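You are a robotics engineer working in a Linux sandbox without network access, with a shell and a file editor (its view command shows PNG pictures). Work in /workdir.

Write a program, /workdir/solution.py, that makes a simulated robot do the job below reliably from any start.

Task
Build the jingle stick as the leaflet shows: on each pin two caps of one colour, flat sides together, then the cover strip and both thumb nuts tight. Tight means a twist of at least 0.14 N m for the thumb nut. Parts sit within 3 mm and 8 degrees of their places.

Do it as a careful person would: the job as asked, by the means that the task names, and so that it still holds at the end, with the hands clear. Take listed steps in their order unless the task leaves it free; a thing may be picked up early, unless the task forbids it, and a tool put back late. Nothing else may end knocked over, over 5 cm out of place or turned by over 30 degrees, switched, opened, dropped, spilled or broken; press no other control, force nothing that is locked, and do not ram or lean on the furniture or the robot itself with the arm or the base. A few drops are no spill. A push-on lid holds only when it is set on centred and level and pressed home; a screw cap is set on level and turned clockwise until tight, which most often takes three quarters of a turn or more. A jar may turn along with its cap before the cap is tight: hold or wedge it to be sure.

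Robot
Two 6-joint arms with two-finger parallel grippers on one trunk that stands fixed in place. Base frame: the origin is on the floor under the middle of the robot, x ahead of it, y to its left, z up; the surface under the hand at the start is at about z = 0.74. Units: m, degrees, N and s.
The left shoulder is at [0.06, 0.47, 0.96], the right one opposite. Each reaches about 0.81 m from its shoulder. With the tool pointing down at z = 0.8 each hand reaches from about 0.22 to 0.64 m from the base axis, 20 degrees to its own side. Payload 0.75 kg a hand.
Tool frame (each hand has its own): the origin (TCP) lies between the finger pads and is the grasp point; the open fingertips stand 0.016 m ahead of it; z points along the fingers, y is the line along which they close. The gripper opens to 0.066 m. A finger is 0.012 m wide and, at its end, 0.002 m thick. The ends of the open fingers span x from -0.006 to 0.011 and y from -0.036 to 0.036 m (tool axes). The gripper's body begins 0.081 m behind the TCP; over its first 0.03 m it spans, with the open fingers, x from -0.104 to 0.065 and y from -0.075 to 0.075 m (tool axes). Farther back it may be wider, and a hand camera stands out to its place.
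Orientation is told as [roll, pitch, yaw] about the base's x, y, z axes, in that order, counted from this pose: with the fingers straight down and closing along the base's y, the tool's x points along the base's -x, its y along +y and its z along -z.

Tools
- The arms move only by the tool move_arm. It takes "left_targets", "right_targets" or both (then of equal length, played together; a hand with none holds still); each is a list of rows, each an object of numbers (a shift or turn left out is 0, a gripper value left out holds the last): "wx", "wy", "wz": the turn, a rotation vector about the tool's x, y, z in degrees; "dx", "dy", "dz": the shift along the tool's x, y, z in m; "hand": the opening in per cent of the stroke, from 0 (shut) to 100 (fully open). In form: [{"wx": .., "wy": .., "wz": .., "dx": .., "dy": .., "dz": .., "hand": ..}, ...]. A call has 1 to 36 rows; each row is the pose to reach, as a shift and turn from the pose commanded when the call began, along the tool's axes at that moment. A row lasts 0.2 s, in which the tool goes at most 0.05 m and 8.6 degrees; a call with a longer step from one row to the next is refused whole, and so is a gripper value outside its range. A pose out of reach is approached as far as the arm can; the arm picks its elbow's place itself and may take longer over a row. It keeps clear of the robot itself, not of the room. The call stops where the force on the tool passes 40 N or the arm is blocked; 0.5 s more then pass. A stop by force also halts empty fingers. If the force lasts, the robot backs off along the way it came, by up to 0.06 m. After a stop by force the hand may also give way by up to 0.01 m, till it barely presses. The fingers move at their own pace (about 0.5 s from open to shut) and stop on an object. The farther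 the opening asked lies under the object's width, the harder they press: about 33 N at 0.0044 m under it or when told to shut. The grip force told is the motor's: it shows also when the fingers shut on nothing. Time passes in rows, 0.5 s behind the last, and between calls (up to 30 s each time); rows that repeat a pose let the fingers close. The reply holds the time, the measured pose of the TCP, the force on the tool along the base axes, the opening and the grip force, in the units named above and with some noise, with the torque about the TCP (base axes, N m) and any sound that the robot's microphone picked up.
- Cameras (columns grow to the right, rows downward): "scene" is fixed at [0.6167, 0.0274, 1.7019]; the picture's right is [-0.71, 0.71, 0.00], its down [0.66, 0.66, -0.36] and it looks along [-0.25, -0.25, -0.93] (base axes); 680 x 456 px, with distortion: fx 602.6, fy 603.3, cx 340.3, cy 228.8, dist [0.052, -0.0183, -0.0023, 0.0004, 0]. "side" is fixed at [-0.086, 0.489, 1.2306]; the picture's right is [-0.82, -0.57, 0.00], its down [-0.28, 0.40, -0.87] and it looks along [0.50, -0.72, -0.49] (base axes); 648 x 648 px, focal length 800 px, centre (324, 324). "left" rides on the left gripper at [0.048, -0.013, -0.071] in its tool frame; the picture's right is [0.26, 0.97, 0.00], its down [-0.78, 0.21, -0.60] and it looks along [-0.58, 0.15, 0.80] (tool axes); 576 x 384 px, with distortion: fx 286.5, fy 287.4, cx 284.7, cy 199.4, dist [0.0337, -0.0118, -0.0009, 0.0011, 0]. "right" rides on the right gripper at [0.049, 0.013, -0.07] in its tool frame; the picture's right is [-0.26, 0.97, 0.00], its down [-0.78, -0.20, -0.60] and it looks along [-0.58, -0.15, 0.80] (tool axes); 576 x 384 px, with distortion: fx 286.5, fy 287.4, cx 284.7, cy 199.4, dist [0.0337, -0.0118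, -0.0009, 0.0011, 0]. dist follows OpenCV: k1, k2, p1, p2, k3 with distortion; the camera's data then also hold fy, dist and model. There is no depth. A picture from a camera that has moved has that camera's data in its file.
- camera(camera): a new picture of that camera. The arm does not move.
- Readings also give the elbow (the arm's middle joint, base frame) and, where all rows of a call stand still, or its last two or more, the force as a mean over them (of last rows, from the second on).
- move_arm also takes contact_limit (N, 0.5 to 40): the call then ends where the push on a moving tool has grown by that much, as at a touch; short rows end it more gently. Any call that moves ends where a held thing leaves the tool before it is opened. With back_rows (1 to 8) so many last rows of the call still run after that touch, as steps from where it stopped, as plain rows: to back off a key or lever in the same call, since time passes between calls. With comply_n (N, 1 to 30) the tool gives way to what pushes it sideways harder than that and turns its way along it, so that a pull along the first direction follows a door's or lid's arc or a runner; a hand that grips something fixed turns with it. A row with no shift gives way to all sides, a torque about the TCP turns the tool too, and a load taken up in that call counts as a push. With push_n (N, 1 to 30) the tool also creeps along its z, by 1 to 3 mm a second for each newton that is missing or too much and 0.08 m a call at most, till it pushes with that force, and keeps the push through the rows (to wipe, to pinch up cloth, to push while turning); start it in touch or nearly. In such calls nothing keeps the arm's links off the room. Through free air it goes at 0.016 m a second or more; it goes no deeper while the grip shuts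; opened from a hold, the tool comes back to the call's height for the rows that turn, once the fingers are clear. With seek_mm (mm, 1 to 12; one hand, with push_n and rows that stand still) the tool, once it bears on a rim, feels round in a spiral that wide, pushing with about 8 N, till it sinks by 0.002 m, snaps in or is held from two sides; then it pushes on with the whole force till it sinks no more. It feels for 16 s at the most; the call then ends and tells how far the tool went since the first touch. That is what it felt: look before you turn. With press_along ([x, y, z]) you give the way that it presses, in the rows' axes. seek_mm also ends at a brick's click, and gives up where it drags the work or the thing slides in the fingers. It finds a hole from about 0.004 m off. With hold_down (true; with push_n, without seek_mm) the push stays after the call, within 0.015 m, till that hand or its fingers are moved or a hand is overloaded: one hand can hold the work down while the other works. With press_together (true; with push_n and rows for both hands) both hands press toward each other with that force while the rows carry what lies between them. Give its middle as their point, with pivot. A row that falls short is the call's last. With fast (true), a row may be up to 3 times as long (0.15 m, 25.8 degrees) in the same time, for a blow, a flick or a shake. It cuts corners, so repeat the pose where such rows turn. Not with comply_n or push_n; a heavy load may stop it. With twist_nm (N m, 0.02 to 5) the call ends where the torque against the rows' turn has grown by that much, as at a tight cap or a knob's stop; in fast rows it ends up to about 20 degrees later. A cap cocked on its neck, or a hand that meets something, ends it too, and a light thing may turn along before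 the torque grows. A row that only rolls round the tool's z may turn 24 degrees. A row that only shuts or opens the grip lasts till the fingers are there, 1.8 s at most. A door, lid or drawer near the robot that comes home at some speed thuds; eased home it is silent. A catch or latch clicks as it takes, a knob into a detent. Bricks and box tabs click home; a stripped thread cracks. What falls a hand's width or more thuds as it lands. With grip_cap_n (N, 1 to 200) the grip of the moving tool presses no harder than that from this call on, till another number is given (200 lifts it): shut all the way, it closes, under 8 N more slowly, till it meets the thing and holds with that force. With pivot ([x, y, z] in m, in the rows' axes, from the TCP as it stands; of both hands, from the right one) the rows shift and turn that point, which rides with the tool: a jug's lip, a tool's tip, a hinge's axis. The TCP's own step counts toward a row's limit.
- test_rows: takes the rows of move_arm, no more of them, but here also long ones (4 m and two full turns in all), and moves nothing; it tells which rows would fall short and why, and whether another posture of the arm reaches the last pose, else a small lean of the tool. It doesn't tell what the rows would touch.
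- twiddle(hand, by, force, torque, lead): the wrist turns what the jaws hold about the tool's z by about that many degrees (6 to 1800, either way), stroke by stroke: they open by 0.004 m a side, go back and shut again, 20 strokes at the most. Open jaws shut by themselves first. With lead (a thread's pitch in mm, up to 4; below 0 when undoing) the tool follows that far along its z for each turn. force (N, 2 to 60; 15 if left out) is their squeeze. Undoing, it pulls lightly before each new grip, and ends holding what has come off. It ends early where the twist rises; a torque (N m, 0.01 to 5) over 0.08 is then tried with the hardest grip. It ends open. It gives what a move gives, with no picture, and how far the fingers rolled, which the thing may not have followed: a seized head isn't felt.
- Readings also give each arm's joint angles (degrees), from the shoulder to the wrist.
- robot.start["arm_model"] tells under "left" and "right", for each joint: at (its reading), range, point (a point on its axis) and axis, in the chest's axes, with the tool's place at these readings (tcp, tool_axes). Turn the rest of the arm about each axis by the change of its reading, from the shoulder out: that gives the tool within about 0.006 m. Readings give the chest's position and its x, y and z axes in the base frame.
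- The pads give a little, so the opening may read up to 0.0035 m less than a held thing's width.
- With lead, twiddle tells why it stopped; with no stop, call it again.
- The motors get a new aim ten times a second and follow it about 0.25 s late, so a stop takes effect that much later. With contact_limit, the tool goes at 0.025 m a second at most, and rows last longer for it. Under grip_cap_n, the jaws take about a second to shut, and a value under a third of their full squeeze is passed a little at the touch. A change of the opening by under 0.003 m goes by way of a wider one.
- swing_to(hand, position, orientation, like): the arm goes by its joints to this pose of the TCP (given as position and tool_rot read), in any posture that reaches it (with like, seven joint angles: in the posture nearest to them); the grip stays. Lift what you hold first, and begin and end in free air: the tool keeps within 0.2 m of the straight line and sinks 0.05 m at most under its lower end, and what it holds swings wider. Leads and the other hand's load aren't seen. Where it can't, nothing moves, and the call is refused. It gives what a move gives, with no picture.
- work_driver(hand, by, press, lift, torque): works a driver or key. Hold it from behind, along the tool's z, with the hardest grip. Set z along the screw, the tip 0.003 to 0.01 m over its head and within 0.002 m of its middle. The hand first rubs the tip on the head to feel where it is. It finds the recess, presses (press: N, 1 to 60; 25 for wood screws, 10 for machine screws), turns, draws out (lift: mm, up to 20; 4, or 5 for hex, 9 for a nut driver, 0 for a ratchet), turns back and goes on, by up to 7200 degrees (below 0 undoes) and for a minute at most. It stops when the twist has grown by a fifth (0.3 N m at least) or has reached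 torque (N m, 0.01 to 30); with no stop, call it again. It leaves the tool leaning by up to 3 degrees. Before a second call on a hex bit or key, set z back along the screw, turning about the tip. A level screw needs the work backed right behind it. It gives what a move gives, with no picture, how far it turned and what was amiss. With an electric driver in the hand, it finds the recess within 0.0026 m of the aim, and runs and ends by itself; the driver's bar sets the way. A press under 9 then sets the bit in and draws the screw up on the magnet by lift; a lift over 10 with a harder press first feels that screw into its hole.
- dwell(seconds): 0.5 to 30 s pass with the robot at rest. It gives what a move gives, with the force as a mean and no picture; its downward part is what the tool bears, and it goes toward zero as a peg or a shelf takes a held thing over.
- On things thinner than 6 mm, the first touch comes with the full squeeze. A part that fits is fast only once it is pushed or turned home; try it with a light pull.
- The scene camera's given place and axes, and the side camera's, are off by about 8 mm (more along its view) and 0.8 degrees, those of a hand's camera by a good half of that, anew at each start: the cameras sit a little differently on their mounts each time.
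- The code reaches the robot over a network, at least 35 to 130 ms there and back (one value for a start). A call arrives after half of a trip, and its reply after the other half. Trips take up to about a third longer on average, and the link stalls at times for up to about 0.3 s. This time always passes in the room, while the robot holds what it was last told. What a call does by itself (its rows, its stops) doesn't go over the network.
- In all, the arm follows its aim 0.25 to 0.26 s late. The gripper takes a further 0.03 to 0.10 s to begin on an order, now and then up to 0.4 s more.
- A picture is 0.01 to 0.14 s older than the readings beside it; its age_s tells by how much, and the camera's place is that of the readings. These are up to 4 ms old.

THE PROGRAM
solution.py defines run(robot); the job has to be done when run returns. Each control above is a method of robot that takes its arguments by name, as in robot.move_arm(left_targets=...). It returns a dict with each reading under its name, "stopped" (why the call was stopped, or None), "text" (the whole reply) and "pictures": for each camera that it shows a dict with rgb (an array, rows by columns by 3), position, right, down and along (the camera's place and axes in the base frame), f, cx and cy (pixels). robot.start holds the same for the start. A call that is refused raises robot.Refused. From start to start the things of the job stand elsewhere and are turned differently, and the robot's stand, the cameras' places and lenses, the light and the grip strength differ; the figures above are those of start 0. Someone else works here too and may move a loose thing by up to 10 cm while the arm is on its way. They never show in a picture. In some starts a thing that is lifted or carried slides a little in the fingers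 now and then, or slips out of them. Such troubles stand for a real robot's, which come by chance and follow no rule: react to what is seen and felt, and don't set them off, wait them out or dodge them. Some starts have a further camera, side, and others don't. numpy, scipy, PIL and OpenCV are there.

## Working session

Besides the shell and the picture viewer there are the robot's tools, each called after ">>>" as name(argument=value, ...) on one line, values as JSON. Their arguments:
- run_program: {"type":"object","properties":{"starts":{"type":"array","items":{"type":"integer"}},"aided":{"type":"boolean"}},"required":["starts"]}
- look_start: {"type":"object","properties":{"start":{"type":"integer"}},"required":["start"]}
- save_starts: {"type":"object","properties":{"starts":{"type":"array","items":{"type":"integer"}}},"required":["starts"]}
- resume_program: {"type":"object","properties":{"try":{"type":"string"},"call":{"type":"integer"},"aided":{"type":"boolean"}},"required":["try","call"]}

Start 0 reads:
time: 0.0
left_position: [0.2833, 0.0602, 1.0879]
left_tool_rot: [1.0, 0.6, -0.3]
left_contact_force: [0.5, -0.1, 0.7]
left_ft_torque: [0.03, 0.02, -0.03]
left_grip_width: 0.0659
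left_finger_force: 0.1
left_joint angles: [61.4, 25.4, 0.0, 48.7, 0.1, 107.1, 61.1]
left_elbow: [0.1471, 0.31, 1.2051]
right_position: [0.3123, -0.1661, 1.0658]
right_tool_rot: [-0.9, 0.6, 0.2]
right_contact_force: [-0.2, -0.3, 0.1]
right_ft_torque: [0.0, 0.0, -0.02]
right_grip_width: 0.0659
right_finger_force: 0.1
right_joint angles: [50.3, 7.7, 0.0, 79.2, -0.1, 94.3, 50.0]
right_elbow: [0.124, -0.3932, 1.249]
chest position: [-0.0001, -0.0001, 0.9601]
chest axes: [[1.0, 0.0004, 0.0], [-0.0004, 1.0, 0.0], [0.0, 0.0, 1.0]]
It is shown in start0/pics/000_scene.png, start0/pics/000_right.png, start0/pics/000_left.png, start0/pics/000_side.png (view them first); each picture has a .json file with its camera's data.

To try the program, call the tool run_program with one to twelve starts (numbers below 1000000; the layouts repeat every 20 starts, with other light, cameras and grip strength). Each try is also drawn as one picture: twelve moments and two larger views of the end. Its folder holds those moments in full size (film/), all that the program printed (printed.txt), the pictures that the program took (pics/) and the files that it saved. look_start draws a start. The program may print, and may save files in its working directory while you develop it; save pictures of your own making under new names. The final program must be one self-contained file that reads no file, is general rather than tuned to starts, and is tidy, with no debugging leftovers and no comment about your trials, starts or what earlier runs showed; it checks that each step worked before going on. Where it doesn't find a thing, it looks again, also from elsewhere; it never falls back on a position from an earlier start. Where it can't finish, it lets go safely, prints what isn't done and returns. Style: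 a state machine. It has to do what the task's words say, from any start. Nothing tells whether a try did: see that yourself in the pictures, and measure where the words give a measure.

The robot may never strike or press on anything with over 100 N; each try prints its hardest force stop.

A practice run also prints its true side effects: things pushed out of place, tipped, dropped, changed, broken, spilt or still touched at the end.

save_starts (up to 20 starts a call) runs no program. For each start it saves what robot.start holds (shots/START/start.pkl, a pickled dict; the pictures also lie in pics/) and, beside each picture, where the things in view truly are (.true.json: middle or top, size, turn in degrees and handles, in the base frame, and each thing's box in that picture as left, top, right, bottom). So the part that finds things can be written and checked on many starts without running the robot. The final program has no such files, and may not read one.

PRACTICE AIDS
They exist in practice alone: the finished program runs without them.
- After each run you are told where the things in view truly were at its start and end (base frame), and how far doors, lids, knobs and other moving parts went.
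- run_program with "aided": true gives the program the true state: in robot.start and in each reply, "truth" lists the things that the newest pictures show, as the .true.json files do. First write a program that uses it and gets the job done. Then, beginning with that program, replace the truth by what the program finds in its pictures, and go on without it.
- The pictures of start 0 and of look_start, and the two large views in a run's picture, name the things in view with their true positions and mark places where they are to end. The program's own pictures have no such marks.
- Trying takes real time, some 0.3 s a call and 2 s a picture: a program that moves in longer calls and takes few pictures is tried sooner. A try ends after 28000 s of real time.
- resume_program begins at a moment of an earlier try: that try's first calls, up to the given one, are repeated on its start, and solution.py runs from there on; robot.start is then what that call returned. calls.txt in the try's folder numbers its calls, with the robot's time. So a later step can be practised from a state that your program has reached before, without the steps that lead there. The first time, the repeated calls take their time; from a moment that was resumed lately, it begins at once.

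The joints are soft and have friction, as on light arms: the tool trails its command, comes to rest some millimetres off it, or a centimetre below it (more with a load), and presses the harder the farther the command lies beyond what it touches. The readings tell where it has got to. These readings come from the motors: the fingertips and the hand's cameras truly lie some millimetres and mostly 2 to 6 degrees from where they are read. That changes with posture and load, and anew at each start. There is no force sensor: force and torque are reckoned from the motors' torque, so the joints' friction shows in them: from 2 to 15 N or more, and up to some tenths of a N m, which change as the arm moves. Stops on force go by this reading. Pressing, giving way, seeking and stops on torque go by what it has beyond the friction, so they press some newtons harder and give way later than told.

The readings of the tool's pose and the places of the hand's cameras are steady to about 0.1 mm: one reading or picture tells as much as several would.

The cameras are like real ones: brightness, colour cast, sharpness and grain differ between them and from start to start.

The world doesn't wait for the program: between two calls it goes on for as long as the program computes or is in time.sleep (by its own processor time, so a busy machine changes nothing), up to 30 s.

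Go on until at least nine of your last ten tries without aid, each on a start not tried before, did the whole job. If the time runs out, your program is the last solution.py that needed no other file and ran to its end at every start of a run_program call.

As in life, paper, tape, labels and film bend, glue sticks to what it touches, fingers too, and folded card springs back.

```bash
cd /workdir; ls -laR . | head -50; cat start0/pics/*.json; nproc; free -g; python3 -c "import cv2, scipy, numpy; print(cv2.__version__, scipy.__version__, numpy.__version__)"
```

```text
.:
total 16
drwxr-xr-x  4 agent agent 4096 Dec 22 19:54 .
drwxr-xr-x 22 root  root  4096 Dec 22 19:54 ..
drwxr-xr-x  2 agent agent 4096 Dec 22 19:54 pics
drwxr-xr-x  3 agent agent 4096 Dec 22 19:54 start0

./pics:
total 8
drwxr-xr-x 2 agent agent 4096 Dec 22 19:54 .
drwxr-xr-x 4 agent agent 4096 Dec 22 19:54 ..

./start0:
total 12
drwxr-xr-x 3 agent agent 4096 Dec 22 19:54 .
drwxr-xr-x 4 agent agent 4096 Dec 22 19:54 ..
drwxr-xr-x 2 agent agent 4096 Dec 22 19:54 pics

./start0/pics:
total 1844
drwxr-xr-x 2 agent agent   4096 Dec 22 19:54 .
drwxr-xr-x 3 agent agent   4096 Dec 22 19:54 ..
-rw-r--r-- 1 agent agent    273 Jan  1  1970 000_left.json
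-rw-r--r-- 1 agent agent 348658 Jan  1  1970 000_left.png
-rw-r--r-- 1 agent agent    278 Jan  1  1970 000_right.json
-rw-r--r-- 1 agent agent 357947 Jan  1  1970 000_right.png
-rw-r--r-- 1 agent agent    276 Jan  1  1970 000_scene.json
-rw-r--r-- 1 agent agent 530060 Jan  1  1970 000_scene.png
-rw-r--r-- 1 agent agent    197 Jan  1  1970 000_side.json
-rw-r--r-- 1 agent agent 616979 Jan  1  1970 000_side.png
{"position": [0.2355, 0.0459, 1.1591], "right": [-0.2504, 0.968, 0.0203], "down": [0.7826, 0.1899, 0.5929], "along": [0.57, 0.1644, -0.805], "f": 286.5, "cx": 284.7, "cy": 199.4, "fy": 287.4, "dist": [0.0337, -0.0118, -0.0009, 0.0011, 0], "model": "radial", "age_s": 0.038}{"position": [0.2637, -0.1523, 1.1368], "right": [0.252, 0.9676, -0.0174], "down": [0.7825, -0.1931, 0.592], "along": [0.5694, -0.1627, -0.8058], "f": 286.5, "cx": 284.7, "cy": 199.4, "fy": 287.4, "dist": [0.0337, -0.0118, -0.0009, 0.0011, 0], "model": "radial", "age_s": 0.028}{"position": [0.6167, 0.0274, 1.7019], "right": [-0.7069, 0.7073, 0.0], "down": [0.6611, 0.6608, -0.3554], "along": [-0.2514, -0.2512, -0.9347], "f": 602.6, "cx": 340.3, "cy": 228.8, "fy": 603.3, "dist": [0.052, -0.0183, -0.0023, 0.0004, 0], "model": "radial", "age_s": 0.051}{"position": [-0.086, 0.489, 1.2306], "right": [-0.8224, -0.569, 0.0], "down": [-0.2784, 0.4023, -0.8721], "along": [0.4962, -0.7172, -0.4892], "f": 799.8, "cx": 324.0, "cy": 324.0, "age_s": 0.045}2
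               total        used        free      shared  buff/cache   available
Mem:               3           0           3           0           0           3
Swap:              0           0           0
4.12.0 1.16.1 2.3.5
```

View /workdir/start0/pics/000_scene.png

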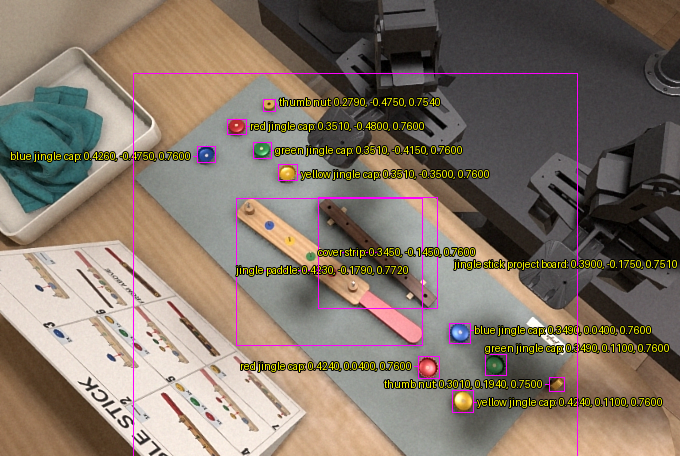

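View /workdir/start0/pics/000_right.png

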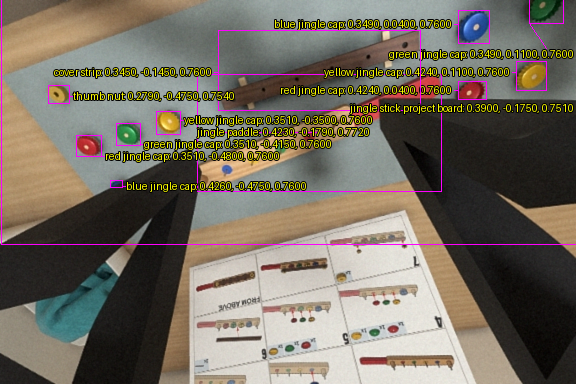

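View /workdir/start0/pics/000_left.png

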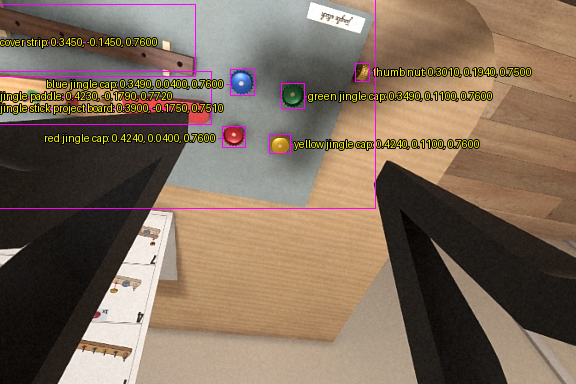

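View /workdir/start0/pics/000_side.png

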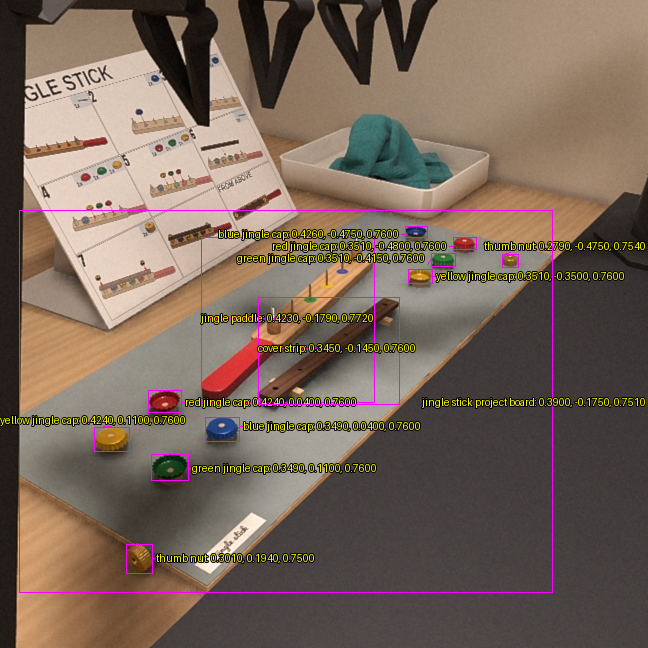

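>>> save_starts(starts=[0,1,2,3,4,5,6,7,8,9,10,11,12,13,14,15,16,17,18,19])

```text
shots/0: start.pkl, pics/000_scene.true.json, pics/000_right.true.json, pics/000_left.true.json, pics/000_side.true.json
shots/1: start.pkl, pics/000_scene.true.json, pics/000_right.true.json, pics/000_left.true.json, pics/000_side.true.json
shots/2: start.pkl, pics/000_scene.true.json, pics/000_right.true.json, pics/000_left.true.json, pics/000_side.true.json
shots/3: start.pkl, pics/000_scene.true.json, pics/000_right.true.json, pics/000_left.true.json, pics/000_side.true.json
shots/4: start.pkl, pics/000_scene.true.json, pics/000_right.true.json, pics/000_left.true.json, pics/000_side.true.json
shots/5: start.pkl, pics/000_scene.true.json, pics/000_right.true.json, pics/000_left.true.json, pics/000_side.true.json
shots/6: start.pkl, pics/000_scene.true.json, pics/000_right.true.json, pics/000_left.true.json, pics/000_side.true.json
shots/7: start.pkl, pics/000_scene.true.json, pics/000_right.true.json, pics/000_left.true.json, pics/000_side.true.json
shots/8: start.pkl, pics/000_scene.true.json, pics/000_right.true.json, pics/000_left.true.json, pics/000_side.true.json
shots/9: start.pkl, pics/000_scene.true.json, pics/000_right.true.json, pics/000_left.true.json, pics/000_side.true.json
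shots/10: start.pkl, pics/000_scene.true.json, pics/000_right.true.json, pics/000_left.true.json, pics/000_side.true.json
shots/11: start.pkl, pics/000_scene.true.json, pics/000_right.true.json, pics/000_left.true.json, pics/000_side.true.json
shots/12: start.pkl, pics/000_scene.true.json, pics/000_right.true.json, pics/000_left.true.json, pics/000_side.true.json
shots/13: start.pkl, pics/000_scene.true.json, pics/000_right.true.json, pics/000_left.true.json, pics/000_side.true.json
shots/14: start.pkl, pics/000_scene.true.json, pics/000_right.true.json, pics/000_left.true.json, pics/000_side.true.json
shots/15: start.pkl, pics/000_scene.true.json, pics/000_right.true.json, pics/000_left.true.json, pics/000_side.true.json
shots/16: start.pkl, pics/000_scene.true.json, pics/000_right.true.json, pics/000_left.true.json, pics/000_side.true.json
shots/17: start.pkl, pics/000_scene.true.json, pics/000_right.true.json, pics/000_left.true.json, pics/000_side.true.json
shots/18: start.pkl, pics/000_scene.true.json, pics/000_right.true.json, pics/000_left.true.json, pics/000_side.true.json
shots/19: start.pkl, pics/000_scene.true.json, pics/000_right.true.json, pics/000_left.true.json, pics/000_side.true.json
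```

```bash
cd /workdir; ls -la shots/0 shots/0/pics; cat shots/0/pics/000_scene.true.json; python3 -c "
import pickle
s=pickle.load(open('shots/0/start.pkl','rb'))
for k,v in s.items():
    if k=='pictures':
        for c,p in v.items(): print(c,{a:(b if a!='rgb' else b.shape) for a,b in p.items()})
    else: print(k,':',v)
"
```

```text
shots/0:
total 3452
drwxr-xr-x  3 agent agent    4096 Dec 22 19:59 .
drwxr-xr-x 22 agent agent    4096 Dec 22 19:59 ..
drwxr-xr-x  2 agent agent    4096 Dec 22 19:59 pics
-rw-r--r--  1 agent agent 3522428 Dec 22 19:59 start.pkl

shots/0/pics:
total 1884
drwxr-xr-x 2 agent agent   4096 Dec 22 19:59 .
drwxr-xr-x 3 agent agent   4096 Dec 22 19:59 ..
-rw-r--r-- 1 agent agent    273 Jan  1  1970 000_left.json
-rw-r--r-- 1 agent agent 359667 Jan  1  1970 000_left.png
-rw-r--r-- 1 agent agent   2149 Jan  1  1970 000_left.true.json
-rw-r--r-- 1 agent agent    278 Jan  1  1970 000_right.json
-rw-r--r-- 1 agent agent 356517 Jan  1  1970 000_right.png
-rw-r--r-- 1 agent agent   2258 Jan  1  1970 000_right.true.json
-rw-r--r-- 1 agent agent    276 Jan  1  1970 000_scene.json
-rw-r--r-- 1 agent agent 532548 Jan  1  1970 000_scene.png
-rw-r--r-- 1 agent agent   2302 Jan  1  1970 000_scene.true.json
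-rw-r--r-- 1 agent agent    197 Jan  1  1970 000_side.json
-rw-r--r-- 1 agent agent 628247 Jan  1  1970 000_side.png
-rw-r--r-- 1 agent agent   2302 Jan  1  1970 000_side.true.json
{"time_s": 0.0, "things": [{"name": "jingle paddle", "centre": [0.423, -0.179, 0.772], "size": [0.366, 0.042, 0.046], "yaw": 97.0, "tilt": 0, "foot_top_z": [0.749, 0.794], "box": [236, 198, 422, 345]}, {"name": "blue jingle cap", "centre": [0.349, 0.04, 0.76], "size": [0.032, 0.032, 0.006], "yaw": 90.0, "tilt": 180, "foot_top_z": [0.757, 0.763], "box": [449, 323, 470, 343]}, {"name": "blue jingle cap", "centre": [0.426, -0.475, 0.76], "size": [0.032, 0.032, 0.006], "yaw": 90.0, "tilt": 0, "foot_top_z": [0.757, 0.763], "box": [197, 146, 215, 162]}, {"name": "yellow jingle cap", "centre": [0.424, 0.11, 0.76], "size": [0.032, 0.032, 0.006], "yaw": 90.0, "tilt": 180, "foot_top_z": [0.757, 0.763], "box": [452, 390, 473, 412]}, {"name": "yellow jingle cap", "centre": [0.351, -0.35, 0.76], "size": [0.032, 0.032, 0.006], "yaw": 90.0, "tilt": 0, "foot_top_z": [0.757, 0.763], "box": [278, 164, 297, 180]}, {"name": "green jingle cap", "centre": [0.351, -0.415, 0.76], "size": [0.032, 0.032, 0.006], "yaw": 90.0, "tilt": 180, "foot_top_z": [0.757, 0.763], "box": [253, 142, 271, 158]}, {"name": "green jingle cap", "centre": [0.349, 0.11, 0.76], "size": [0.032, 0.032, 0.006], "yaw": 90.0, "tilt": 0, "foot_top_z": [0.757, 0.763], "box": [485, 354, 506, 375]}, {"name": "red jingle cap", "centre": [0.351, -0.48, 0.76], "size": [0.032, 0.032, 0.006], "yaw": 90.0, "tilt": 180, "foot_top_z": [0.757, 0.763], "box": [227, 119, 246, 134]}, {"name": "red jingle cap", "centre": [0.424, 0.04, 0.76], "size": [0.032, 0.032, 0.006], "yaw": 90.0, "tilt": 0, "foot_top_z": [0.757, 0.763], "box": [418, 356, 439, 378]}, {"name":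 "cover strip", "centre": [0.345, -0.145, 0.76], "size": [0.248, 0.022, 0.007], "yaw": -90.0, "tilt": 0, "foot_top_z": [0.757, 0.764], "box": [318, 197, 437, 308]}, {"name": "thumb nut", "centre": [0.301, 0.194, 0.75], "size": [0.021, 0.02, 0.01], "yaw": 177.0, "tilt": 90, "foot_top_z": [0.74, 0.76], "box": [549, 377, 564, 391]}, {"name": "thumb nut", "centre": [0.279, -0.475, 0.754], "size": [0.021, 0.02, 0.01], "yaw": 6.0, "tilt": 0, "foot_top_z": [0.749, 0.758], "box": [263, 99, 275, 111]}, {"name": "jingle stick project board", "centre": [0.39, -0.175, 0.751], "size": [0.72, 0.3, 0.022], "yaw": -90.0, "tilt": 0, "foot_top_z": [0.74, 0.762], "box": [133, 73, 577, 460]}]}stopped : None
text : time: 0.0
left_position: [0.2833, 0.0602, 1.0879]
left_tool_rot: [1.0, 0.6, -0.3]
left_contact_force: [0.5, -0.1, 0.7]
left_ft_torque: [0.03, 0.02, -0.03]
left_grip_width: 0.0659
left_finger_force: 0.1
left_joint angles: [61.4, 25.4, 0.0, 48.7, 0.1, 107.1, 61.1]
left_elbow: [0.1471, 0.31, 1.2051]
right_position: [0.3123, -0.1661, 1.0658]
right_tool_rot: [-0.9, 0.6, 0.2]
right_contact_force: [-0.2, -0.3, 0.1]
right_ft_torque: [0.0, 0.0, -0.02]
right_grip_width: 0.0659
right_finger_force: 0.1
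right_joint angles: [50.3, 7.7, 0.0, 79.2, -0.1, 94.3, 50.0]
right_elbow: [0.124, -0.3932, 1.249]
chest position: [-0.0001, -0.0001, 0.9601]
chest axes: [[1.0, 0.0004, 0.0], [-0.0004, 1.0, 0.0], [0.0, 0.0, 1.0]]
time : 0.0
left_position : [0.2833, 0.0602, 1.0879]
left_tool_rot : [1.0, 0.6, -0.3]
left_contact_force : [0.5, -0.1, 0.7]
left_ft_torque : [0.03, 0.02, -0.03]
left_grip_width : 0.0659
left_finger_force : 0.1
left_joint angles : [61.4, 25.4, 0.0, 48.7, 0.1, 107.1, 61.1]
left_elbow : [0.1471, 0.31, 1.2051]
right_position : [0.3123, -0.1661, 1.0658]
right_tool_rot : [-0.9, 0.6, 0.2]
right_contact_force : [-0.2, -0.3, 0.1]
right_ft_torque : [0.0, 0.0, -0.02]
right_grip_width : 0.0659
right_finger_force : 0.1
right_joint angles : [50.3, 7.7, 0.0, 79.2, -0.1, 94.3, 50.0]
right_elbow : [0.124, -0.3932, 1.249]
chest position : [-0.0001, -0.0001, 0.9601]
chest axes : [[1.0, 0.0004, 0.0], [-0.0004, 1.0, 0.0], [0.0, 0.0, 1.0]]
scene {'position': array([0.6167, 0.0274, 1.7019]), 'right': array([-0.7069,  0.7073,  0.    ]), 'down': array([ 0.6611,  0.6608, -0.3554]), 'along': array([-0.2514, -0.2512, -0.9347]), 'f': 602.6, 'cx': 340.3, 'cy': 228.8, 'fy': 603.3, 'dist': array([ 0.052 , -0.0183, -0.0023,  0.0004,  0.    ]), 'model': 'radial', 'age_s': 0.051, 'rgb': (456, 680, 3)}
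right {'position': array([ 0.2637, -0.1523,  1.1368]), 'right': array([ 0.252 ,  0.9676, -0.0174]), 'down': array([ 0.7825, -0.1931,  0.592 ]), 'along': array([ 0.5694, -0.1627, -0.8058]), 'f': 286.5, 'cx': 284.7, 'cy': 199.4, 'fy': 287.4, 'dist': array([ 0.0337, -0.0118, -0.0009,  0.0011,  0.    ]), 'model': 'radial', 'age_s': 0.028, 'rgb': (384, 576, 3)}
left {'position': array([0.2355, 0.0459, 1.1591]), 'right': array([-0.2504,  0.968 ,  0.0203]), 'down': array([0.7826, 0.1899, 0.5929]), 'along': array([ 0.57  ,  0.1644, -0.805 ]), 'f': 286.5, 'cx': 284.7, 'cy': 199.4, 'fy': 287.4, 'dist': array([ 0.0337, -0.0118, -0.0009,  0.0011,  0.    ]), 'model': 'radial', 'age_s': 0.038, 'rgb': (384, 576, 3)}
side {'position': array([-0.086 ,  0.489 ,  1.2306]), 'right': array([-0.8224, -0.569 ,  0.    ]), 'down': array([-0.2784,  0.4023, -0.8721]), 'along': array([ 0.4962, -0.7172, -0.4892]), 'f': 799.8, 'cx': 324.0, 'cy': 324.0, 'age_s': 0.045, 'rgb': (648, 648, 3)}
arm_model : {'left': {'at': [61.41, 25.39, 0.0, 48.75, 0.09, 107.05, 61.05], 'range': [[-175.0, 175.0], [-104.0, 70.0], [0.0, 0.0], [2.0, 178.0], [-175.0, 175.0], [-105.0, 126.0], [-175.0, 175.0]], 'point': [[0.06, 0.47, -0.0481], [0.06, 0.47, 0.0], [0.06, 0.47, 0.0], [0.1473, 0.3098, 0.2455], [0.2394, 0.1409, 0.3001], [0.2854, 0.0564, 0.3275], [0.2843, 0.0583, 0.2228]], 'axis': [[0.0, 0.0, -1.0], [0.878, 0.4786, 0.0], [0.0, 0.0, 0.0], [0.878, 0.4786, 0.0], [-0.4604, 0.8446, -0.2733], [0.8782, 0.4782, -0.0015], [0.0112, -0.0176, 0.9998]], 'slides': [False, False, False, False, False, False, False], 'tcp': [0.2833, 0.06, 0.1278], 'tool_axes': [[-0.9999, 0.0057, 0.0105], [0.0059, 0.9998, 0.0175], [-0.0104, 0.0176, -0.9998]]}, 'right': {'at': [50.32, 7.74, 0.0, 79.15, -0.08, 94.26, 50.05], 'range': [[-175.0, 175.0], [-104.0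, 70.0], [0.0, 0.0], [2.0, 178.0], [-175.0, 175.0], [-105.0, 126.0], [-175.0, 175.0]], 'point': [[0.06, -0.47, -0.048], [0.06, -0.47, 0.0], [0.06, -0.47, 0.0], [0.1235, -0.3935, 0.2893], [0.251, -0.2398, 0.3001], [0.3147, -0.1629, 0.3055], [0.3135, -0.1647, 0.2008]], 'axis': [[0.0, 0.0, 1.0], [-0.7696, 0.6385, 0.0], [0.0, 0.0, 0.0], [-0.7696, 0.6385, 0.0], [0.6375, 0.7685, 0.0543], [-0.7696, 0.6385, -0.0014], [-0.0117, -0.0163, -0.9998]], 'slides': [False, False, False, False, False, False, False], 'tcp': [0.3125, -0.1662, 0.1058], 'tool_axes': [[-0.9999, -0.0038, 0.011], [-0.004, 0.9999, -0.0162], [-0.0109, -0.0162, -0.9998]]}}
```

```bash
cd /workdir; python3 -c "
import json
for i in range(20):
    t=json.load(open(f'shots/{i}/pics/000_scene.true.json'))
    print('--',i)
    for th in t['things']:
        print('  ',th['name'][:22].ljust(22),th['centre'],th['size'],th['yaw'],th['tilt'],th['foot_top_z'], {k:v for k,v in th.items() if k not in ('name','centre','size','yaw','tilt','foot_top_z','box')} or '')
"
```

```text
-- 0
   jingle paddle          [0.423, -0.179, 0.772] [0.366, 0.042, 0.046] 97.0 0 [0.749, 0.794] 
   blue jingle cap        [0.349, 0.04, 0.76] [0.032, 0.032, 0.006] 90.0 180 [0.757, 0.763] 
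   blue jingle cap        [0.426, -0.475, 0.76] [0.032, 0.032, 0.006] 90.0 0 [0.757, 0.763] 
   yellow jingle cap      [0.424, 0.11, 0.76] [0.032, 0.032, 0.006] 90.0 180 [0.757, 0.763] 
   yellow jingle cap      [0.351, -0.35, 0.76] [0.032, 0.032, 0.006] 90.0 0 [0.757, 0.763] 
   green jingle cap       [0.351, -0.415, 0.76] [0.032, 0.032, 0.006] 90.0 180 [0.757, 0.763] 
   green jingle cap       [0.349, 0.11, 0.76] [0.032, 0.032, 0.006] 90.0 0 [0.757, 0.763] 
   red jingle cap         [0.351, -0.48, 0.76] [0.032, 0.032, 0.006] 90.0 180 [0.757, 0.763] 
   red jingle cap         [0.424, 0.04, 0.76] [0.032, 0.032, 0.006] 90.0 0 [0.757, 0.763] 
   cover strip            [0.345, -0.145, 0.76] [0.248, 0.022, 0.007] -90.0 0 [0.757, 0.764] 
   thumb nut              [0.301, 0.194, 0.75] [0.021, 0.02, 0.01] 177.0 90 [0.74, 0.76] 
   thumb nut              [0.279, -0.475, 0.754] [0.021, 0.02, 0.01] 6.0 0 [0.749, 0.758] 
   jingle stick project b [0.39, -0.175, 0.751] [0.72, 0.3, 0.022] -90.0 0 [0.74, 0.762] 
-- 1
   jingle paddle          [0.434, -0.201, 0.772] [0.366, 0.042, 0.046] -91.0 0 [0.749, 0.794] 
   blue jingle cap        [0.354, 0.042, 0.76] [0.032, 0.032, 0.006] 89.0 180 [0.757, 0.763] 
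   blue jingle cap        [0.419, -0.474, 0.76] [0.032, 0.032, 0.006] 89.0 0 [0.757, 0.763] 
   yellow jingle cap      [0.43, 0.111, 0.76] [0.032, 0.032, 0.006] 89.0 180 [0.757, 0.763] 
   yellow jingle cap      [0.346, -0.348, 0.76] [0.032, 0.032, 0.006] 89.0 0 [0.757, 0.763] 
   green jingle cap       [0.345, -0.413, 0.76] [0.032, 0.032, 0.006] 89.0 180 [0.757, 0.763] 
   green jingle cap       [0.355, 0.112, 0.76] [0.032, 0.032, 0.006] 89.0 0 [0.757, 0.763] 
   red jingle cap         [0.344, -0.478, 0.76] [0.032, 0.032, 0.006] 89.0 180 [0.757, 0.763] 
   red jingle cap         [0.429, 0.041, 0.76] [0.032, 0.032, 0.006] 89.0 0 [0.757, 0.763] 
   cover strip            [0.345, -0.143, 0.76] [0.248, 0.022, 0.007] -91.0 0 [0.757, 0.764] 
   thumb nut              [0.507, -0.069, 0.754] [0.021, 0.02, 0.01] 84.0 0 [0.749, 0.758] 
   thumb nut              [0.488, -0.318, 0.754] [0.021, 0.02, 0.01] -164.0 0 [0.749, 0.758] 
   jingle stick project b [0.39, -0.174, 0.751] [0.72, 0.3, 0.022] -91.0 0 [0.74, 0.762] 
   jingle stick leaflet   [0.712, -0.118, 0.873] [0.42, 0.193, 0.265] -102.0 0 [0.74, 1.005] Traceback (most recent call last):
  File "<string>", line 7, in <module>
    print('  ',th['name'][:22].ljust(22),th['centre'],th['size'],th['yaw'],th['tilt'],th['foot_top_z'], {k:v for k,v in th.items() if k not in ('name','centre','size','yaw','tilt','foot_top_z','box')} or '')
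                                                      ~~^^^^^^^^
KeyError: 'size'
```

```bash
cd /workdir; mkdir -p v; python3 -c "
from PIL import Image
for k in range(0,20,6):
    W=Image.new('RGB',(680*3,456*2))
    for j in range(6):
        if k+j<20:
            W.paste(Image.open(f'shots/{k+j}/pics/000_scene.png'),((j%3)*680,(j//3)*456))
    W.save(f'v/scenes{k}.png')
"
```

```text
(no output)
```

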